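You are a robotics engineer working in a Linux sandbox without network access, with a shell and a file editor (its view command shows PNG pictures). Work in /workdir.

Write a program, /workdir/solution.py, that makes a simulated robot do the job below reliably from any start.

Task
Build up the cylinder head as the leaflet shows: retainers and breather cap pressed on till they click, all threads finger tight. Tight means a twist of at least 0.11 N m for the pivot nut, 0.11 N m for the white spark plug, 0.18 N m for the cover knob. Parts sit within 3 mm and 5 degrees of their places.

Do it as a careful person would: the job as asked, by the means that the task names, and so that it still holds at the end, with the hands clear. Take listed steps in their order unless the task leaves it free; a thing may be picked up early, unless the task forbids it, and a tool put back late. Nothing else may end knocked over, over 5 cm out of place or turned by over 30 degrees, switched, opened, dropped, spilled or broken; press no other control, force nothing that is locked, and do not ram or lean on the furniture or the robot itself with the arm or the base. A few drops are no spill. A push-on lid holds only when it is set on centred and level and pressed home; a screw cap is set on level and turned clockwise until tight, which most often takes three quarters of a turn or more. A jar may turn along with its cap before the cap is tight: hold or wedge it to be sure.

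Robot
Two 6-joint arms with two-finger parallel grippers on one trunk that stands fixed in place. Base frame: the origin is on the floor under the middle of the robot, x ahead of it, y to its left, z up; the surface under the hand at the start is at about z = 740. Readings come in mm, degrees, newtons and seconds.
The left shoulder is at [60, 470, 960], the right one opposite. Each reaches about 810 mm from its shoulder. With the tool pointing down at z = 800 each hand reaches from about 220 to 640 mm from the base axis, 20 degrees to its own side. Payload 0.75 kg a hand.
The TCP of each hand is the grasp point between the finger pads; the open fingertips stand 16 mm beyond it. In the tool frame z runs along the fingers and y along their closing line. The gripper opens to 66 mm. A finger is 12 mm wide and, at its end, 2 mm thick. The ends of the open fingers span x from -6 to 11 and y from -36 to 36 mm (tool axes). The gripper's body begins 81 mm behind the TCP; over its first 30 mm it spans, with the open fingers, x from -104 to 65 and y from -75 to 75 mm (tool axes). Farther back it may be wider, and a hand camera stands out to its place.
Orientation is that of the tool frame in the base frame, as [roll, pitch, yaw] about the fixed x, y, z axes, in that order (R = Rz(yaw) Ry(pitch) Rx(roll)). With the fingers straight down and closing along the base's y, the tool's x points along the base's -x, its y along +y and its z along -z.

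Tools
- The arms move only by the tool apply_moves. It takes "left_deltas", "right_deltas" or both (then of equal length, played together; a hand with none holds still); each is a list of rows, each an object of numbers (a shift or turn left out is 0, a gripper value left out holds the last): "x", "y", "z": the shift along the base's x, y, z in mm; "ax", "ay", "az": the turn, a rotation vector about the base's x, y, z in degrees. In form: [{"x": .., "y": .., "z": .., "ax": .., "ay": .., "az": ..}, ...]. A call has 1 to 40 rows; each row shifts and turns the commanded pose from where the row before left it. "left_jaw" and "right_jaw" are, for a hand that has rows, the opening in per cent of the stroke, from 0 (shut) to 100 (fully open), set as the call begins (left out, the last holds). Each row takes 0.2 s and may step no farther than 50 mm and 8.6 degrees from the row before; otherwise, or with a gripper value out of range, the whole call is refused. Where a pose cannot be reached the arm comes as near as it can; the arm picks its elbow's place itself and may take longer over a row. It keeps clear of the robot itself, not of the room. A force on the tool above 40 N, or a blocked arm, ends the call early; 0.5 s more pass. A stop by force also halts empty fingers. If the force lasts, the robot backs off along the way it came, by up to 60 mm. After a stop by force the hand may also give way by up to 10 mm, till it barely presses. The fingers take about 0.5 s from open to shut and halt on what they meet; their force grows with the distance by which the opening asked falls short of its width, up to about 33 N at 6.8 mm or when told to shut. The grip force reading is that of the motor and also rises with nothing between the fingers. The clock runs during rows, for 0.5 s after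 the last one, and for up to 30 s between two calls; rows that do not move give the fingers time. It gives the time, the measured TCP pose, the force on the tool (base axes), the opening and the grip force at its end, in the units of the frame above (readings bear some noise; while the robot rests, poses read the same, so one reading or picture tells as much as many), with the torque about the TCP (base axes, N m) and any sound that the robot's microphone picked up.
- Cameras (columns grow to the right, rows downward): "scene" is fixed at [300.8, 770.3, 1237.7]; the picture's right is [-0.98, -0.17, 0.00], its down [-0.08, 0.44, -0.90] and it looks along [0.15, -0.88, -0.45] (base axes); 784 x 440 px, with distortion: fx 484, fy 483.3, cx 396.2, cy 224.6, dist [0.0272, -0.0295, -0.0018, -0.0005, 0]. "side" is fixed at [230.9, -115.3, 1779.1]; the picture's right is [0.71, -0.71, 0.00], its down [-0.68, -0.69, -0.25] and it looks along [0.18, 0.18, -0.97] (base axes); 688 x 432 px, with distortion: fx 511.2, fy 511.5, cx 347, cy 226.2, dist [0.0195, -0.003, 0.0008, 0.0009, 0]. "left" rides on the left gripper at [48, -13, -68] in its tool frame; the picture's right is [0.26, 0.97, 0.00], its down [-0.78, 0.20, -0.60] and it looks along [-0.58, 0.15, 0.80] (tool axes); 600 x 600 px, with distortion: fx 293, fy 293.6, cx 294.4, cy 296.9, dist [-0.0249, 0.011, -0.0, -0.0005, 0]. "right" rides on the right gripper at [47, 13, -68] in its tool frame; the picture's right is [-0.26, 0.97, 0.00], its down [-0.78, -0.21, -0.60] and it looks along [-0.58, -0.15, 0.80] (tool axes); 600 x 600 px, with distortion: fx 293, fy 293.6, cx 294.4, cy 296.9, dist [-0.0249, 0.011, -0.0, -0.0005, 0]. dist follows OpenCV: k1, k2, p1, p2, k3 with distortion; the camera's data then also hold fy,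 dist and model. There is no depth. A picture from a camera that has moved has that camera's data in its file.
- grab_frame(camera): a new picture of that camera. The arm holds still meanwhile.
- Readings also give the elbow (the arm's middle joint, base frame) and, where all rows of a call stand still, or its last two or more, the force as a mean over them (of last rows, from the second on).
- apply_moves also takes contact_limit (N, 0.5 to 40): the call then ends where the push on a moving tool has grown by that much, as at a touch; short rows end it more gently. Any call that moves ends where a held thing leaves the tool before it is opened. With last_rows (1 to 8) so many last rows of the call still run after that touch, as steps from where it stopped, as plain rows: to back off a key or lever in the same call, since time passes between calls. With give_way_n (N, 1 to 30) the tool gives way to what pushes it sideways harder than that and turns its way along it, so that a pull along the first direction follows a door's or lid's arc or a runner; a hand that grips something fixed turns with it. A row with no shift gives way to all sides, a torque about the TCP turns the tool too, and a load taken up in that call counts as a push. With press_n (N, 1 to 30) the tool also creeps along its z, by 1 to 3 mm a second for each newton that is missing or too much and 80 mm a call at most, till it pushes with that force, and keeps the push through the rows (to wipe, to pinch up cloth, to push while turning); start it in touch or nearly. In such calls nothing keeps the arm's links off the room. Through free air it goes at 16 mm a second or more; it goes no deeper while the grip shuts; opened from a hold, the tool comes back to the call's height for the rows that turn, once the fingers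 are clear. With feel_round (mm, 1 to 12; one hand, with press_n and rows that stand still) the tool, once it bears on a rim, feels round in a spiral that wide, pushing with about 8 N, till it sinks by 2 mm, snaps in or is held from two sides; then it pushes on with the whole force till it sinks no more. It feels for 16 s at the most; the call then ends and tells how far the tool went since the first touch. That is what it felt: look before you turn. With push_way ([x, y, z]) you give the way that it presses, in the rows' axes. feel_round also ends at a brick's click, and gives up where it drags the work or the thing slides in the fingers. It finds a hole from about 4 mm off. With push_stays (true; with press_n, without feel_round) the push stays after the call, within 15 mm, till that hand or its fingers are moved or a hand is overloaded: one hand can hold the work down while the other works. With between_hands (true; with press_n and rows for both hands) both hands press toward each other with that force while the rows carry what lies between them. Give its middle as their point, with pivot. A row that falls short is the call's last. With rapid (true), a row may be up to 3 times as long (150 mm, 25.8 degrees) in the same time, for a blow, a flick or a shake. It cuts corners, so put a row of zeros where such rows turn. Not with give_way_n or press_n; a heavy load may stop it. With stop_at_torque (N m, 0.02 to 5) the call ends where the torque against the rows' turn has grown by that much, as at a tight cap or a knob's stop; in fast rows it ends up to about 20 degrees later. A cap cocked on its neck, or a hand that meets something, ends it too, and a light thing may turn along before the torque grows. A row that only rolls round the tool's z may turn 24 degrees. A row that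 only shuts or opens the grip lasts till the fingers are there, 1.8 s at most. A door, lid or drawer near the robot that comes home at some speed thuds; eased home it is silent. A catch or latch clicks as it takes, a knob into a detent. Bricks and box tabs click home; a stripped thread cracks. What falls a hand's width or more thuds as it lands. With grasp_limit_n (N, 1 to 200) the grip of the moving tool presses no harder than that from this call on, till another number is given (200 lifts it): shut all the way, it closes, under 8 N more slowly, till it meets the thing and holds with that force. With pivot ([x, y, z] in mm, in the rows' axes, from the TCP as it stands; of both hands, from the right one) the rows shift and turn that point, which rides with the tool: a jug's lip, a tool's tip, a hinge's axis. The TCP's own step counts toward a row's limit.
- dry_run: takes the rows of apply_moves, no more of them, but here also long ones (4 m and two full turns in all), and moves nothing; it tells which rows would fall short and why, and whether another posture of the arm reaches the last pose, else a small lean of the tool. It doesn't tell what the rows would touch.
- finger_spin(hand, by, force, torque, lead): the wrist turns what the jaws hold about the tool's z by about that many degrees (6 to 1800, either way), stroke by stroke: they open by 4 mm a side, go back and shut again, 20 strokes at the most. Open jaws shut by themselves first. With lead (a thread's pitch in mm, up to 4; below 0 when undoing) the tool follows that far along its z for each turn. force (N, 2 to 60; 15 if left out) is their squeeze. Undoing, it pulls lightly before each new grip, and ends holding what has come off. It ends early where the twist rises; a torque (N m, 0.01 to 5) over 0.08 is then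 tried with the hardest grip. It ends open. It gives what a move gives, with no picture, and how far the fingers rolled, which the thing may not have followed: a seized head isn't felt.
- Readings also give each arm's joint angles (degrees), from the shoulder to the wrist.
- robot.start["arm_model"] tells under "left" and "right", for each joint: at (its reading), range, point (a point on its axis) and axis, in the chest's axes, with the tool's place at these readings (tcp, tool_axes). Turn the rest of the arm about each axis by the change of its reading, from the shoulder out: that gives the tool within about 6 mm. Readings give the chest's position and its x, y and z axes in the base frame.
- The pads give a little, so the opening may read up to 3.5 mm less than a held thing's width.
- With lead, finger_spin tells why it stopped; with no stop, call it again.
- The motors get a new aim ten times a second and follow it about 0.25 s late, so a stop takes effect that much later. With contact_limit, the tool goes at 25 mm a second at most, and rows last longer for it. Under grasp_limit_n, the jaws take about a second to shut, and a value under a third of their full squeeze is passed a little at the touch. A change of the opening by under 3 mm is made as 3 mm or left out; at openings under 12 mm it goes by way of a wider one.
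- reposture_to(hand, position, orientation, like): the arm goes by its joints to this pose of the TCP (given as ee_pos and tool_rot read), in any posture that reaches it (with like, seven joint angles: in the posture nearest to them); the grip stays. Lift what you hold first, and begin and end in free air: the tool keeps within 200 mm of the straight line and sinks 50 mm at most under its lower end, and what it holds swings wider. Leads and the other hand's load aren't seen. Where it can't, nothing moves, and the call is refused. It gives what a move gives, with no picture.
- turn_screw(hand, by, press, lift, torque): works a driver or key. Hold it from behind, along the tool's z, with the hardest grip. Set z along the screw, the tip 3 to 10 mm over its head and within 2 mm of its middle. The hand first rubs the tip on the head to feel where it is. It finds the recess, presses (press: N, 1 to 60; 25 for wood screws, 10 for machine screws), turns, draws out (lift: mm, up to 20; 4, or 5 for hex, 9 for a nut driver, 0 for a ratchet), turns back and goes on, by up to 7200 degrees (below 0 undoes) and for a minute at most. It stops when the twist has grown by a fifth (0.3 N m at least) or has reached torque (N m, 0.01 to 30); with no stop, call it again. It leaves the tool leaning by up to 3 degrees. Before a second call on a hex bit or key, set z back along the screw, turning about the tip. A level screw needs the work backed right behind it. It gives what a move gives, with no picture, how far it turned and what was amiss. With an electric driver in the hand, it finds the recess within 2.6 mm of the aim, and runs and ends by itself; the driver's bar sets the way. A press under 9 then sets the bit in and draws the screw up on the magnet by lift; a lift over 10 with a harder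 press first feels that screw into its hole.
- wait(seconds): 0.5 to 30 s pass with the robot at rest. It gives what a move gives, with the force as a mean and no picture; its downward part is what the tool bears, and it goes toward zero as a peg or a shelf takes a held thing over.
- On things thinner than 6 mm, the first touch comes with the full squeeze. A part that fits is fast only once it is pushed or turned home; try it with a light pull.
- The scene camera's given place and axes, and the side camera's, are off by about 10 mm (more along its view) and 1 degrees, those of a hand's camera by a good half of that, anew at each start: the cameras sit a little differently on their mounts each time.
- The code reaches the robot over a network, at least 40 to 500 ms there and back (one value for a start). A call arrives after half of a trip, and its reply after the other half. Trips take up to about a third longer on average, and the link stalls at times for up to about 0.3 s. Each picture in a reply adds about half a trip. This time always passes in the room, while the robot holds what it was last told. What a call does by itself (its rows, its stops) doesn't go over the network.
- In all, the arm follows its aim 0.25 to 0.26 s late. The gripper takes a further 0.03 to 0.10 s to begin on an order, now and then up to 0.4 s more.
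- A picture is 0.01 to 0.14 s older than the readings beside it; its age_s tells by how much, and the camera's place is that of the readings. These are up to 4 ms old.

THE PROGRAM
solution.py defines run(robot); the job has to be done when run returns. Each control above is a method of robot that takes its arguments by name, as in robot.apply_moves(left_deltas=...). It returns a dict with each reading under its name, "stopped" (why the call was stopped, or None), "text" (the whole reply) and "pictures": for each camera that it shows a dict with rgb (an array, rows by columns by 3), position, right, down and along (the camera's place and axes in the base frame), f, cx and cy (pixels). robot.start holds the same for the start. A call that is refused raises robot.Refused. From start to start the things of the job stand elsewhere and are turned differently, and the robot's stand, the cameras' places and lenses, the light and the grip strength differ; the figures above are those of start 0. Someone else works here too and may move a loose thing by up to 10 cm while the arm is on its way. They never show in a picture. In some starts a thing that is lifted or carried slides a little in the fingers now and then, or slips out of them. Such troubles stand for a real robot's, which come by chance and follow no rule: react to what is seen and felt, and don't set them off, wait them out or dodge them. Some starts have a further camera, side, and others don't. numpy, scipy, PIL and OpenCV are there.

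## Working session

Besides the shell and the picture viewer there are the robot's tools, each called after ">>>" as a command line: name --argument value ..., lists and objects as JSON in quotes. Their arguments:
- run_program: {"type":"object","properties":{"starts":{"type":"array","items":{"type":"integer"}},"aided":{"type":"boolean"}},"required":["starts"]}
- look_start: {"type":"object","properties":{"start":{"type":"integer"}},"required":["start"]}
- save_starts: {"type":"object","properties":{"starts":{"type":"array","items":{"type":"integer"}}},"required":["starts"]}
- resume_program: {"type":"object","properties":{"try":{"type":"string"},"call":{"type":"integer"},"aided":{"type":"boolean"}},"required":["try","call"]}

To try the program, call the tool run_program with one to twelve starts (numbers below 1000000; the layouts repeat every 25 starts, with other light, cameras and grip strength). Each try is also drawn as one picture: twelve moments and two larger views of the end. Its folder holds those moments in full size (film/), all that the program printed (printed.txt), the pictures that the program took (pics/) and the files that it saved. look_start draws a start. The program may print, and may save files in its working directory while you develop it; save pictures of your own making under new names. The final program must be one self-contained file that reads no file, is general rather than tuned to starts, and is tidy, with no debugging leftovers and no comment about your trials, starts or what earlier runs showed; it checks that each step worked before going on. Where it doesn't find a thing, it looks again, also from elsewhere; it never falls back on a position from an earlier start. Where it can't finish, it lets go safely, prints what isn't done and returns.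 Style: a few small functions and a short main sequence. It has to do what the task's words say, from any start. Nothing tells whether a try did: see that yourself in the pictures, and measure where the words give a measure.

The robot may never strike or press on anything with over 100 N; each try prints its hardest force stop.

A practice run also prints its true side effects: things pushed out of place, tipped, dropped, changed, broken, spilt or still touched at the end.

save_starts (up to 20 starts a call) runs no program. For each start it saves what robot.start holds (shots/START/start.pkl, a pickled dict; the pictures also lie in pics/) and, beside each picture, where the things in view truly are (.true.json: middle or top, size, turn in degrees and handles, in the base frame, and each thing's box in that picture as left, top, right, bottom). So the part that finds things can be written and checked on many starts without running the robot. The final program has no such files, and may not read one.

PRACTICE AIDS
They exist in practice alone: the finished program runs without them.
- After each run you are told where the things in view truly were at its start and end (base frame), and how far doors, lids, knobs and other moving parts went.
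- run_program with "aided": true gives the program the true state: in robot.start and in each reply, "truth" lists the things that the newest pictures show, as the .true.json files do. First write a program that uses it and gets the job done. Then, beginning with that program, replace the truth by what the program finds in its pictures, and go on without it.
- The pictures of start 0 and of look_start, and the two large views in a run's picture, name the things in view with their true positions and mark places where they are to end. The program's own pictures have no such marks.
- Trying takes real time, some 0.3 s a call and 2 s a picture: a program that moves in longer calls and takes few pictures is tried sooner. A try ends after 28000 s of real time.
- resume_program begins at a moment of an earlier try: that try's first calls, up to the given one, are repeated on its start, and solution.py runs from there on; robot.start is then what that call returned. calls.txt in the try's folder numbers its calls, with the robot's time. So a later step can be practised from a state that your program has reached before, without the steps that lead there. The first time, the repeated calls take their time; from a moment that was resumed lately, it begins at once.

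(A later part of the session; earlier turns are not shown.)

```bash
cd /workdir && cat src/arm.py
```

```text
from find import *

# ---------------------------------------------------------------- moving and looking

SLACK = np.array([0.22, 0.6, 0.42, 0.08, 0.05, 0.17])
STIFFNESS = np.array([43, 265, 227, 10, 37, 10])
JOG = np.array([0, 0, 0, 0, 0, 3])  # a brief roll makes the arm take up the smallest of steps
PAD = np.array([3.5, 0, 10])


class Setback(Exception):
    """A step went otherwise than planned."""


def sag(q):
    return np.array([0, -norm(forward(q)[:2, 3]) / 445, -0.6 * np.sin(np.radians(q[1] + q[2])), 0, 0, 0])


def slab(profile, half_width):
    return np.array([(x, y, z) for x, z in profile for y in (-half_width, half_width)], float)


HOUSING = Shape([slab([(-19, -81), (19, -81), (-19, -106), (19, -106)], 76),
                 slab([(19, -84), (54, -81), (65, -92), (54, -103), (19, -100)], 26),
                 slab([(-32, -100), (32, -100), (-32, -225), (32, -225)], 32),
                 slab([(-32, -122), (-102, -104), (-120, -132), (-32, -160)], 27)], step=9)
BODY = np.vstack([HOUSING.corners, HOUSING.rows[:, :3], HOUSING.skin[HOUSING.skin[:, 5] > -0.5, :3]])
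FINGER_RINGS = np.array([fingers(0, length)[0][4:] for length in (0, 0.15, 0.3, 0.5, 0.75, 1, 1.3, 1.6, 1.9, 2.2)])
FINGER = np.vstack([*FINGER_RINGS, *(FINGER_RINGS + np.roll(FINGER_RINGS, 1, 1)) / 2])


def finger_points(gap):
    """Points all over both fingers, tips first, for one gap or for each of several."""
    one = FINGER + np.multiply.outer(gap, [Y / 2])
    return np.stack([one, one * (1, -1, 1)], -2).reshape(*np.shape(gap), -1, 3)


def away(tool):
    """The steepest way up that passes between the fingers."""
    return unit(Z - tool[2, 1] * tool[:3, 1])


def raised(q, rise):
    """Joints with the wrist that much higher, and drawn in where the reach ends."""
    tool = forward(q)
    wrist = tool[:3, 3] - HAND * tool[:3, 2] + rise * Z
    out = norm(wrist[:2])
    wrist[:2] *= min(out - 0.25 * rise, np.sqrt(max(590 ** 2 - wrist[2] ** 2, 0))) / out
    high = inverse(pose(wrist + HAND * tool[:3, 2], tool[:3, :3]))
    return np.r_[high[:3], q[3], np.clip(q[4] + (q - high)[1:3].sum() * (abs(q[3]) < 45), *LIMITS[4]), q[5]]


def rows_needed(first, last):
    """How many even steps of the joints keep each step of the tool within a row's limits."""
    marks = [forward(q) for q in np.linspace(first, last, 7)]
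    ways = [inv(a) @ b for a, b in zip(marks, marks[1:])]
    return max(np.abs(last - first).sum() / 14, *(6 * max(norm(way[:3, 3]) / 38, norm(turn_vector(way)) / 6.8) for way in ways))


class Arm:
    """One arm and its camera. Poses are in the work frame; `hold` is that of the held part in the tool's."""

    def __init__(self, robot, side):
        self.robot, self.side, start = robot, side, robot.start
        self.shoulder = np.round(np.add(start["chest position"], start["arm_model"][side]["point"][1]))
        self.held, self.parked, self.clicks, self.whim = None, False, 0, np.zeros(6)
        self.read(start)
        self.aim, self.bias, self.command = self.q, np.zeros(6), None
        self.mount = inv(pose(self.shoulder) @ forward(self.q)) @ Picture(start["pictures"][side]).pose

    def set_out(self, work, scene):
        self.scene, self.cal = scene, Calibration(pose(-self.shoulder) @ work, self.mount)
        self.anchor()
        self.look(fit_fingers=True)

    def read(self, reply):
        roll, pitch, yaw = reply[self.side + "_tool_rot"]
        q = inverse(pose(reply[self.side + "_ee_pos"] - self.shoulder, turn(yaw * Z) @ turn(pitch * Y) @ turn(roll * X)))
        told = np.array(reply[self.side + "_joint angles"])[[0, 1, 3, 4, 5, 6]]
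        told = told * ((-1, 1, 1, -1, 1, -1) if self.side == "left" else 1)
        self.q = told if np.abs(q - told).max() > 0.5 else q
        self.gap, self.reply = reply[self.side + "_finger_gap"], reply
        self.listen(reply)

    def listen(self, reply):
        heard = str(reply.get("heard"))
        self.clicks += heard.count("snap") + heard.count("click") - heard.count("pop")

    @property
    def tool(self):
        return self.cal.tool(self.q)

    @property
    def load(self):
        """The pose of the held part."""
        return self.tool @ self.hold

    def joints(self, tools):
        """The readings at which the tool truly has these poses."""
        return inverse(inv(self.cal.base()) @ tools) - self.cal.offset()

    def call(self, name, **arguments):
        try:
            self.read(getattr(self.robot, name)(**arguments))
        except self.robot.Refused as refusal:
            raise Setback(str(refusal)) from None
        return self.reply["stopped"]

    def anchor(self):
        """Moves are relative to a commanded pose that no reading shows; this sets it to a known one."""
        self.aim, self.command = self.q, forward(self.q + sag(self.q) + self.bias)
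        turns = Rotation.from_matrix(self.command[:3, :3]).as_euler("xyz", degrees=True)
        self.call("reposture_to", hand=self.side, position=list(self.command[:3, 3] + self.shoulder),
                  orientation=list(turns), like=self.reply[self.side + "_joint angles"])

    def move(self, path, pace=1.0, pause=0, rest=1, jaw=None, push=np.zeros(6), learn=0.4, **options):
        """Run through joint targets, leading each joint by its friction's slack, and at last by `push`.

        The share `learn` of what the joints then fall short is put down to sag and not to a touch.
        """
        start, here, aims = self.q, self.q, [self.aim]
        for n, q in enumerate(path):
            q = q + push * (n == len(path) - 1)
            first, last = aims[-1], q + np.sign(q - here) * (np.abs(q - here) > 0.04) * SLACK
            count = int(rows_needed(first, last) / pace) + 1
            aims += [first + (last - first) * (k + 1) / count for k in range(count)]
            here = q
        if len(path) and np.abs(aims[-1] - aims[-2]).max() < 2 and learn:
            aims.insert(-1, aims[-1] + JOG)
        poses = [self.command] + [forward(q + sag(q) + self.bias) for q in aims[1:]]
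        steps = [np.r_[(b - a)[:3, 3], turn_vector(b @ inv(a))] for a, b in zip(poses, poses[1:])]
        rows = [{}] * pause + [dict(zip(("x", "y", "z", "ax", "ay", "az"), map(float, row))) for row in steps] + [{}] * rest
        if jaw is not None:
            options[self.side + "_jaw"] = float(np.clip(100 * jaw / STROKE, 0, 100))
        if pace > 1:
            options["rapid"] = True
        for k in range(0, len(rows), 40):
            if stop := self.call("apply_moves", **{self.side + "_deltas": rows[k:k + 40]}, **options):
                self.anchor()
                raise Setback(stop)
        self.aim, self.command = aims[-1], poses[-1]
        stirred = np.where(np.abs(self.q - start) > 0.05, 1, 0.5)
        self.bias = np.clip(self.bias + learn * stirred * np.clip(here - self.q, -1, 1), -1, 1)

    def grip(self, gap):
        self.move([], rest=3, jaw=gap, learn=0)

    def relax(self):
        """Stop pressing on whatever the hand touches."""
        if (np.abs(self.aim - self.q) - SLACK).max() > 0.3:
            self.move([self.q], learn=0)

    def lean_on(self, force, point):
        """How far each joint must be aimed beyond its place for a point of the tool to push with this force."""
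        here = apply(self.tool, point)
        levers = [(apply(self.cal.tool(self.q + np.degrees(1e-3) * e), point) - here) for e in np.eye(6)]
        return np.degrees(np.array(levers) @ force / STIFFNESS)

    def steer(self, goal, point=PAD, leeway=1.0):
        """Joint targets that bring a point of the tool to its place, sparing the large, sticky joints."""
        def miss(q):
            tool = self.cal.tool(q)
            return np.r_[apply(tool, point) - apply(goal, point), turn_vector(tool @ inv(goal))] / (0.2, 0.2, leeway / 2, 0.6, 0.6, 0.6)

        exact, options = self.through([goal], point)[0], []
        rate = np.transpose([(miss(exact + 0.1 * e) - miss(exact)) * 10 for e in np.eye(6)])
        for large in itertools.product((False, True), repeat=3):
            free = np.r_[large, True, True, True]
            q = np.where(free, exact, self.q)
            q[free] -= np.linalg.solve(rate[:, free].T @ rate[:, free] + np.eye(free.sum()) / 4, rate[:, free].T @ rate @ (q - exact))
            options.append((norm(rate @ (q - exact)) ** 2 + free @ (5, 2, 8, 0, 0, 0), q))
        return min(options, key=lambda option: option[0])[1]

    def through(self, tools, point=PAD):
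        """Joint targets for these poses; where a joint ends or would swing round, the tool leans a little about the point."""
        def miss(q):
            now = self.cal.tool(q)
            return np.r_[apply(now - tool, point), turn_vector(now @ inv(tool)), (q - path[-1]) / 25]

        path = [self.q.clip(*LIMITS.T)]
        for tool, q in zip(tools, self.joints(np.array(tools))):
            if not allowed(q) or np.abs(q - path[-1]).max() > 50:
                q = least_squares(miss, path[-1], bounds=LIMITS.T, max_nfev=30).x
                if norm(miss(q)[:6]) > 6:
                    raise Setback("a pose is out of reach")
            path.append(q)
        return np.array(path[1:])

    def line(self, goal):
        """Joint targets along the straight way to a pose."""
        start = self.tool
        shift, spin = (goal - start)[:3, 3], turn_vector(goal @ inv(start))
        count = int(max(norm(shift) / 20, norm(spin) / 6)) + 1
        return self.through([pose(start[:3, 3] + t * shift, turn(t * spin) @ start[:3, :3]) for t in np.arange(1, count + 1) / count])

    def reach(self, goal, point=PAD, leeway=1.0, **options):
        """Go straight to a pose, with care for where that point of the tool ends."""
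        self.move([*self.line(goal)[:-1], self.steer(goal, point, leeway)], **options)

    def rise(self, height):
        """Up from the work, making sure that the hand does get there."""
        goal = lifted(self.tool, height, Z if self.held else away(self.tool))
        for _ in range(3):
            self.move(self.line(goal) if allowed(self.joints(goal)) else [raised(self.q, height)], learn=0)
            if (goal - self.tool)[2, 3] < 8:
                return
        raise Setback("the hand does not come free")

    def travel(self, goal, jaw=None):
        """Go to joint angles by the lowest way that keeps clear of the room."""
        points = np.vstack([BODY, finger_points(round(self.gap)), finger_points(round(jaw or self.gap))])
        if self.held:
            points = np.vstack([points, apply(self.hold, self.held.kind.hull)])
        solids = self.scene.obstacles(self.held)

        def room(q):
            return depth_outside(solids, apply(self.cal.tool(q), points)).min()

        if room(self.q) < 5:
            self.rise(40)
        need = max(1, min(22, room(self.q) - 3, room(goal) - 3))
        for up, down in sorted(itertools.product((0, 40, 80, 130, 190, 260), repeat=2), key=sum):
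            path = [raised(self.q, up)] * (up > 0) + [raised(goal, down)] * (down > 0) + [goal]
            legs = zip([self.q] + path, path)
            if all(room(a + t * (b - a)) > need for a, b in legs for t in np.linspace(0, 1, int(np.abs(b - a).max() / 2) + 2)):
                return self.move(path, jaw=jaw, rest=2, learn=0.2)
        raise Setback("there is no free way")

    def park(self):
        self.travel(np.array([-10 * np.sign(self.shoulder[1]), -25, 125, 0, 70, 0]))
        self.parked = True

    def snap(self):
        reply = self.robot.grab_frame(camera=self.side)
        picture = Picture(reply["pictures"][self.side])
        self.listen(reply)
        q = inverse(pose(-self.shoulder) @ picture.pose @ inv(self.mount))
        if np.abs(q - self.q).max() < 2:
            self.q = q
        self.cal.travel(self.q)
        return picture

    def look(self, part=None, fit_fingers=False):
        """A picture for seeing that part; its pose is fitted to the fixtures in it."""
        picture, cal = self.snap(), self.cal
        if fit_fingers:
            cal.learn(picture, finger_outline(self.gap), lambda s: inv(cal.seat(s)), 0.82)
        hand = [faces(finger) for finger in fingers(self.gap, 2.2, 0.5)]
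        load = moved(self.held.kind.shape.solids, self.hold) if self.held else []
        others = moved(self.scene.part_solids(self.held), inv(self.tool))
        picture.blind = moved(hand + load + others, inv(cal.seat()))
        cal.loosen(0.1)
        picture.share = cal.learn(picture, self.scene.fixtures, lambda s: inv(cal.tool(self.q, s) @ cal.seat(s)))
        if picture.share is not None and picture.share < 0.5:
            before = cal.spread
            cal.loosen(8)
            picture.share = cal.learn(picture, self.scene.fixtures, lambda s: inv(cal.tool(self.q, s) @ cal.seat(s)), 0.72)
            cal.spread = cal.spread if picture.share > 0.72 else before
        picture.pose, picture.fingers = self.tool @ cal.seat(), moved(hand, self.tool)
        self.scene.screen(picture, part)
        note("look", self, picture, part)  # dev
        return picture
```

```bash
cd /workdir && cat src/plan.py
```

```text
from arm import *

# ---------------------------------------------------------------- choosing grips

HOVER, STEEPEST = 50, 56
AWKWARD = 50    # cost of a grasp from which it is worth moving the board
ASTRAY = 43     # how far from its place the board may be left
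# The tool's pose in the part's frame as the fingers come, and when they have squared the part up.
Grasp = namedtuple("Grasp", "tool hold width gap fee")
Ends = namedtuple("Ends", "poses fees lift lean final")     # where a part may be let go
Plan = namedtuple("Plan", "cost arm start grasp ends", defaults=(np.inf, None, None, None, None))


def leaning(frame, lean, spot=PAD):
    """The tool pointing down a frame's z, with a spot of it at the origin; a positive lean lowers the camera."""
    return frame @ pose(rotation=turn(-lean * Y) @ DOWN) @ pose(-spot)


def spun(frame, count=24):
    """A pose turned step by step clockwise round its z."""
    return np.array([frame @ pose(rotation=turn(-360 * k / count * Z)) for k in range(count)])


def span(kind, tools, margin):
    """How wide the fingers must be, at each of these poses in the part's frame, to keep a margin from it."""
    skin = kind.shape.skin[:, :3]
    x, y, z = apply_each(inv(tools), np.vstack([skin[::1 + len(skin) // 700], kind.hull])).transpose(2, 0, 1)
    back = (15 - z).clip(0)
    swept = (z < 15 + margin) & (x > -1.3 - 0.36 * back - margin) & (x < 8.4 + 0.19 * back + margin) & (np.abs(y) < 45)
    return 2 * (np.where(swept, np.abs(y) - 0.1 * back, 0).max(1) + margin)


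@cache
def grasps(kind, askew=False):
    """The ways to take a part in which both fingers bite, and touch it only where they should; as one Grasp of arrays."""
    leans = np.array([leaning(np.eye(4), lean, PAD + back * Z) for back in (0, 2.2, 4.5) for lean in range(-180, 180, 9)])
    slants = (0, 10, -10, 20, -20, 32, -32, 46, -46, 60, -60)
    skews = list(itertools.product(slants[:5], [0], slants) if kind.turns < 3 else itertools.product(slants, [0], [0]))
    found = []
    for grip in kind.grips:
        holds = grip.frame @ leans
        snug = np.flatnonzero(span(kind, holds, 0) < grip.width + 4)
        pads = np.array([[(x, side * (grip.width / 2 - 3), z) for x in (0, 3.5, 7) for z in (13.8, 11)] for side in (1, -1)])
        for skew in skews if askew else skews[:1]:
            tools = grip.frame @ pose(rotation=turn(skew)) @ leans[snug]
            bite = np.max([depth_outside(kind.shape.solids, apply_each(tools, pad)).min(1) for pad in pads], 0)
            gaps, fee = span(kind, tools, 1.5).clip(grip.width + 3), grip.fee + 50 * np.tanh(norm(skew) / 45) ** 2 + abs(skew[0]) / 3
            for k, more in itertools.product(np.flatnonzero((bite < 0.3) & (gaps < STROKE - 4)), (9, 4)):
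                found.append((tools[k], holds[snug[k]], grip.width, min(gaps[k] + more, STROKE), fee + snug[k] // 40))
    return Grasp(*map(np.array, zip(*found)))


def strain(arm, tools, lift=HOVER, lean=STEEPEST):
    """How awkward each pose is for the arm, which must be able to rise from it and may lean that far."""
    costs, tilt = np.full(len(tools), np.inf), angle(tools[:, :3, 2], -Z)
    k = np.flatnonzero((tilt < lean + 0.5) & (norm(tools[:, :3, 3] - HAND * tools[:, :3, 2] - arm.cal.base()[:3, 3], axis=1) < 620))
    if len(k):
        q, high = arm.joints(np.vstack([tools[k], lifted(tools[k], lift)])).reshape(2, -1, 6)
        free = allowed(q, 5) & allowed(high, 3) & (np.abs(q - high).max(1) < 50)
        k, q, elbow = k[free], q[free], np.minimum(q, high + 6)[free, 2]
        overhead = angle(tools[k, :3, :3] @ (PAD - arm.mount[:3, 3]), -Z)
        costs[k] = (np.maximum(50 - elbow, 0) / 12) ** 2 + (q[:, 3] / 70) ** 2 + (26 / q[:, 4]) ** 4 + (q[:, 5] / 130) ** 4
        costs[k] += (tilt[k] / 22) ** 2 + 3 * np.exp(-(overhead / 15) ** 2) + np.abs(q - arm.q).sum(1) / 150 + 6 * np.sin(q @ arm.whim) ** 2
    return costs


def cramp(relief, tools, gaps):
    """How near the hand comes to things on its way down to each of these poses."""
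    points, ways = apply_each(tools, finger_points(gaps)), unit(Z - tools[:, 2, 1:2] * tools[:, :3, 1])[:, None]
    body, touch = relief.room(apply_each(tools, BODY)), relief.room(points)
    finger = np.min([relief.room(points + height * ways) for height in (6, 15, 40)], 0)
    cost = 40 / body.clip(1) ** 1.4 + 8 / finger.clip(0.5) + 20 * (0.4 - touch).clip(0)
    return np.where((body >= 3) & (touch >= -1.5) & (finger >= 0) & (points[..., 2] > floor_height(points)).all(1), cost, np.inf)


def cheapest(arm, relief, tools, gap, fees=0, lift=HOVER, lean=STEEPEST, limit=np.inf):
    """The cost and the number of the best of these poses of the tool, if that is under the limit."""
    costs, best = fees + strain(arm, tools, lift, lean), (limit, None)
    for batch in np.array_split(np.argsort(costs), range(20, len(costs), 200)):
        batch = batch[costs[batch] + 1.5 < best[0]]
        if not len(batch):
            break
        best = min(best, *zip(costs[batch] + cramp(relief, tools[batch], gap), batch), key=lambda found: found[0])
    return best if best[1] is not None else (np.inf, None)


def giving(arm, relief, ends, hold, width, limit=np.inf):
    return cheapest(arm, relief, ends.poses @ hold, width + 5, ends.fees, ends.lift, ends.lean, limit)


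def takings(arm, relief, part, grasp):
    """The cost, the part's pose and the grasp's number for each way in which the arm can take it, the cheap ones first."""
    starts, count = part.kind.alike(part.pose), len(grasp.fee)
    tools = (starts[:, None] @ grasp.tool).reshape(-1, 4, 4)
    costs, ready = strain(arm, tools) + np.tile(grasp.fee, len(starts)), []
    order = np.argsort(costs)[:np.isfinite(costs).sum()]
    for n in range(0, len(order), 400):
        batch, bound = order[n:n + 400], costs[order[n + 400]] + 1.5 if n + 400 < len(order) else np.inf
        ready = sorted([*ready, *zip(costs[batch] + cramp(relief, tools[batch], grasp.gap[batch % count]), batch)])
        yield from ((cost, starts[k // count], k % count) for cost, k in ready if cost < bound)
        ready = [(cost, k) for cost, k in ready if bound <= cost < np.inf]


def goal_ends(part):
    """The poses from which a part settles into its place."""
    kind = part.kind
    seats = spun(part.goal, 24 if kind.turns > 2 else kind.turns)
    poses = np.vstack([lifted(seats, kind.loose + drop) for drop in kind.drops])
    fees = np.repeat(np.subtract(kind.drops, kind.drops[0]), len(seats)) * 2.0
    return Ends(poses, fees, kind.clear + 15 - kind.loose - kind.drops[0], kind.lean, True)


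def free_spots(arms, relief, kind):
    """A few bare spots of the board: those that suit both arms, and those that suit each."""
    spots = np.mgrid[-160:101:10, -335:336:10, 0:1].reshape(3, -1).T * 1.0
    taken = relief.tops[1].reshape(relief.SIZE) > 0.5
    room = cv2.distanceTransform(np.uint8(~taken), cv2.DIST_L2, 5)[tuple(relief.cells(spots).T)] * relief.CELL
    free = (room > kind.breadth / 2 + 20) & (np.abs(spots[:, :2] - BOARD_MIDDLE) < np.divide(BOARD_SIZE, 2) - 15 - kind.size / 6).all(1)
    spots, crowding = spots[free, :2], np.maximum(kind.size / 2 + 35 - room[free], 0)
    reach = [np.abs(norm(spots - arm.cal.base()[:2, 3], axis=1) - 430) + 2 * crowding for arm in arms]
    chosen = []
    for cost, count in zip([np.max(reach, 0), *reach], (4, 6, 8)):
        for spot in spots[np.argsort(cost)]:
            if len(chosen) < count and all(norm(spot - other) > 50 for other in chosen):
                chosen.append(spot)
    return chosen


def aside_ends(arms, scene, part):
    """The poses in which a part may be set aside, each with the cost of bringing it from there to its place."""
    kind, relief, goal = part.kind, scene.relief(part), goal_ends(part)
    rests = [rest for rest in kind.rests if angle(rest[:, 2], Z) < 130 and (rest is kind.rests[0] or angle(part.pose[:3, 2], Z) > 55)]
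    stands = [(spot, turn(yaw * Z), rest) for spot in free_spots(arms, relief, kind) for yaw in range(0, 360, 30) for rest in rests]
    stands = [(spot, yaw, rest) for spot, yaw, rest in stands
              if relief.room(apply_each(lifted(resting(kind, spot[None], (yaw @ rest)[None])[0], 9), kind.hull)) >= 4.5]
    if not stands:
        raise Setback("there is no free spot on the board")
    spots, yaws, rests = map(np.array, zip(*stands))

    def poses(tilt):
        frames = resting(kind, spots, yaws @ turn(tilt * X) @ rests)[0]
        return (frames[:, None] @ kind.alike(np.eye(4))).reshape(-1, 4, 4)

    settled, onward, plain = poses(0), 100 + angle(rests[:, :, 2], Z), grasps(kind)
    for arm, (_, hold, width, gap, fee) in itertools.product(arms, list(zip(*plain))[::2]):
        cost = fee + giving(arm, relief, goal, hold, width)[0]
        if cost < np.inf:
            tools = settled @ hold
            low = apply_each(tools, np.vstack([finger_points(gap)[:8], HOUSING.corners - 5 * Z]))[..., 2].min(1) < 0.3
            onward = np.minimum(onward, cost + np.where(low, np.inf, strain(arm, tools)).reshape(len(spots), -1).min(1))
    tilts = np.unique(np.array([-1, -0.5, 0, 0.5, 1]) * kind.topple)
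    fees = [np.repeat(onward, len(settled) // len(spots)) + abs(tilt) / 4 for tilt in tilts]
    return Ends(np.vstack([poses(tilt) for tilt in tilts]), np.concatenate(fees) + 14, 45, STEEPEST, False)


def plain_ends(arm, scene):
    """The poses of the held part with the hand upright over a bare spot, as low as it can go."""
    kind = arm.held.kind
    height = np.vstack([finger_points(arm.gap), apply(arm.hold, kind.hull)])[:, 2].max() + 1.5
    tools = [spun(pose((*spot, height))) @ pose(rotation=DOWN) for spot in free_spots([arm], scene.relief(arm.held), kind)]
    return Ends(np.reshape(tools, (-1, 4, 4)) @ arm.hold, 0, 45, STEEPEST, False)


def transfer(arms, scene, part, ends, grasp, best=Plan()):
    """The best plan for taking the part to one of the ends."""
    before, after = scene.relief(), scene.relief(part)
    for arm in arms:
        tried = set()
        for cost, start, k in takings(arm, before, part, grasp):
            if cost + ends.fees.min() + 1.5 >= best.cost or len(tried) > 150:
                break
            if grasp.hold[k].tobytes() not in tried:
                tried.add(grasp.hold[k].tobytes())
                cost += giving(arm, after, ends, grasp.hold[k], grasp.width[k], best.cost - cost)[0]
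                best = Plan(cost, arm, start, Grasp(*[column[k] for column in grasp]), ends) if cost < best.cost else best
    return best


def choose(arms, scene, part):
    """Straight to its place if that goes well, or else by way of a spot on the board."""
    plan = transfer(arms, scene, part, goal_ends(part), grasps(part.kind))
    if plan.cost > 32:
        plan = transfer(arms, scene, part, goal_ends(part), grasps(part.kind, True), plan)
        with suppress(Setback):
            plan = transfer(arms, scene, part, aside_ends(arms, scene, part), grasps(part.kind, True), plan)
    if plan.arm is None:
        scene.refute(part)
        raise Setback("no hand can take the " + part.kind.name)
    return plan


def approach(arms, relief, tools, gap, fees=0):
    """The better arm for these poses of the tool, and its best one."""
    cost, k, arm = min(((*cheapest(arm, relief, tools, gap, fees, lift=40), arm) for arm in arms), key=lambda found: found[0])
    return (arm, tools[k]) if cost < np.inf else (None, None)


def vantage(arms, scene, point, distance):
    """An arm and a pose from which its camera has a good view of a point, past the fingers."""
    spot = apply(arms[0].mount, distance * unit((0, -0.36, 1))) * (1, 0, 1)
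    tools = np.vstack([leaning(spun(pose(point), 18), lean, spot) for lean in (0, 12, 24, 36)])
    eyes = apply_each(tools, arms[0].mount[None, :3, 3])[:, 0]
    hidden = np.any([behind(solid, point + 12 * Z, eyes) for solid in scene.obstacles()], 0)
    return approach(arms, scene.relief(), tools, STROKE, 20 * hidden)


def stroke(arms, scene, part):
    """An arm, and poses of its tool in the part's frame that turn it clockwise as far as goes well."""
    (_, height, width), relief, options = part.kind.thread, scene.relief(part), [(np.inf, None, None)]
    for arm, lean in itertools.product(arms, range(0, 37, 6)):
        tools = leaning(spun(pose(height * Z)), lean)
        placed = pose(part.goal[:3, 3], part.pose[:3, :3]) @ tools
        costs, q = strain(arm, placed, 40) + cramp(relief, placed, 1.16 * width + 7) + lean / 6, arm.joints(placed)
        for first, count in itertools.product(range(24), (4, 8, 12, 16)):
            span = (first + np.arange(count + 1)) % 24
            if np.abs(np.diff(q[span], axis=0)).max() < 40:
                options.append((costs[span].mean() + 40 / count, arm, tools[span]))
    cost, arm, tools = min(options, key=lambda option: option[0])
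    if arm is None:
        raise Setback("no hand can turn the " + part.kind.name)
    return arm, tools


def hardship(arms, scene, part, shift=np.zeros(3)):
    """The cost of taking a part when its turn comes, were the board shifted by that much."""
    arms, scene, n = [copy.copy(arm) for arm in arms], copy.copy(scene), scene.parts.index(part)
    scene.parts = [copy.copy(other) for other in scene.parts]
    for earlier in scene.parts[:n]:
        earlier.pose = earlier.goal
    scene.follow(pose(shift))
    for arm in arms:
        arm.cal = copy.copy(arm.cal)
        arm.cal.follow(pose(shift))
    relief, cost = scene.relief(), 4 * AWKWARD
    for askew, arm in itertools.product((False, True), arms):
        if cost > AWKWARD / 2:
            cost = min(cost, next(takings(arm, relief, scene.parts[n], grasps(part.kind, askew)), [cost])[0])
    return cost


def handle(arm, scene, way):
    """The cost and pose of the hand's best hold on the head for drawing it that way, the width there, and the tight part it holds, if any."""
    rockers, nuts = ([part for part in scene.parts if part.kind is kind] for kind in (ROCKER, NUT))
    spots = [(nut.goal[:3, 3] + (0.5 + 6 * rocker.placed) * Z, 8, None) for rocker, nut in zip(rockers, nuts) if not nut.placed]
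    tight = [part for part in scene.parts if part.kind.thread and part.done]
    spots = spots or [((part.goal @ part.kind.grips[0].frame)[:3, 3], part.kind.grips[0].width, part) for part in tight[-1:]]
    skews, relief, options = np.arange(-30, 31, 10), scene.relief(), [(np.inf, None, None, None)]
    for spot, width, part in spots:
        tools = np.array([leaning(pose(spot, turn((bearing(way) + side + skew) * Z)), lean)
                          for skew in skews for side in (90, -90) for lean in range(-45, 46, 9)])
        cost, k = cheapest(arm, relief, tools, width + 14, np.repeat((skews / 10) ** 2, len(tools) // len(skews)), lift=40)
        options += [(cost, tools[k], width, part)] if k is not None else []
    return min(options, key=lambda option: option[0])


def best_draw(arms, scene, parts):
    """An arm and a shift of the board by which these parts get easier to take, or the board nearer its place; None if none helps.

    An arm is strong enough only toward its shoulder and away from it.
    """
    options = [(0, None, np.zeros(3))]
    for arm, swing in itertools.product(arms, (0, 15, -15)):
        way = turn(swing * Z) @ unit((arm.cal.base()[:3, 3] - 18 * X) * (1, 1, 0))
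        fee = 5 + abs(swing) / 5 + handle(arm, scene, way)[0] / 3
        for shift in np.outer((28, 40, 60, 85, 110, -25, -45, -65), way):
            board, stray = plate(BOARD_SIZE, 0, 0, BOARD_MIDDLE) + shift, shift - scene.home[:3, 3]
            if stray[0] < 5 and stray[1] > -32 and norm(stray) < 115 and depth_outside([faces(scene.deck)], board).min() > -15:
                options.append((fee, arm, shift))
    best = np.inf, None, None
    for fee, arm, shift in options:
        stray = norm(shift - scene.home[:3, 3])
        fee += stray / 8 + 50 * (stray > ASTRAY)
        if fee + 8 * len(parts) < best[0] and (cost := fee + sum(hardship(arms, scene, part, shift) for part in parts)) < best[0]:
            best = cost, arm, shift
    return best[1:]
```

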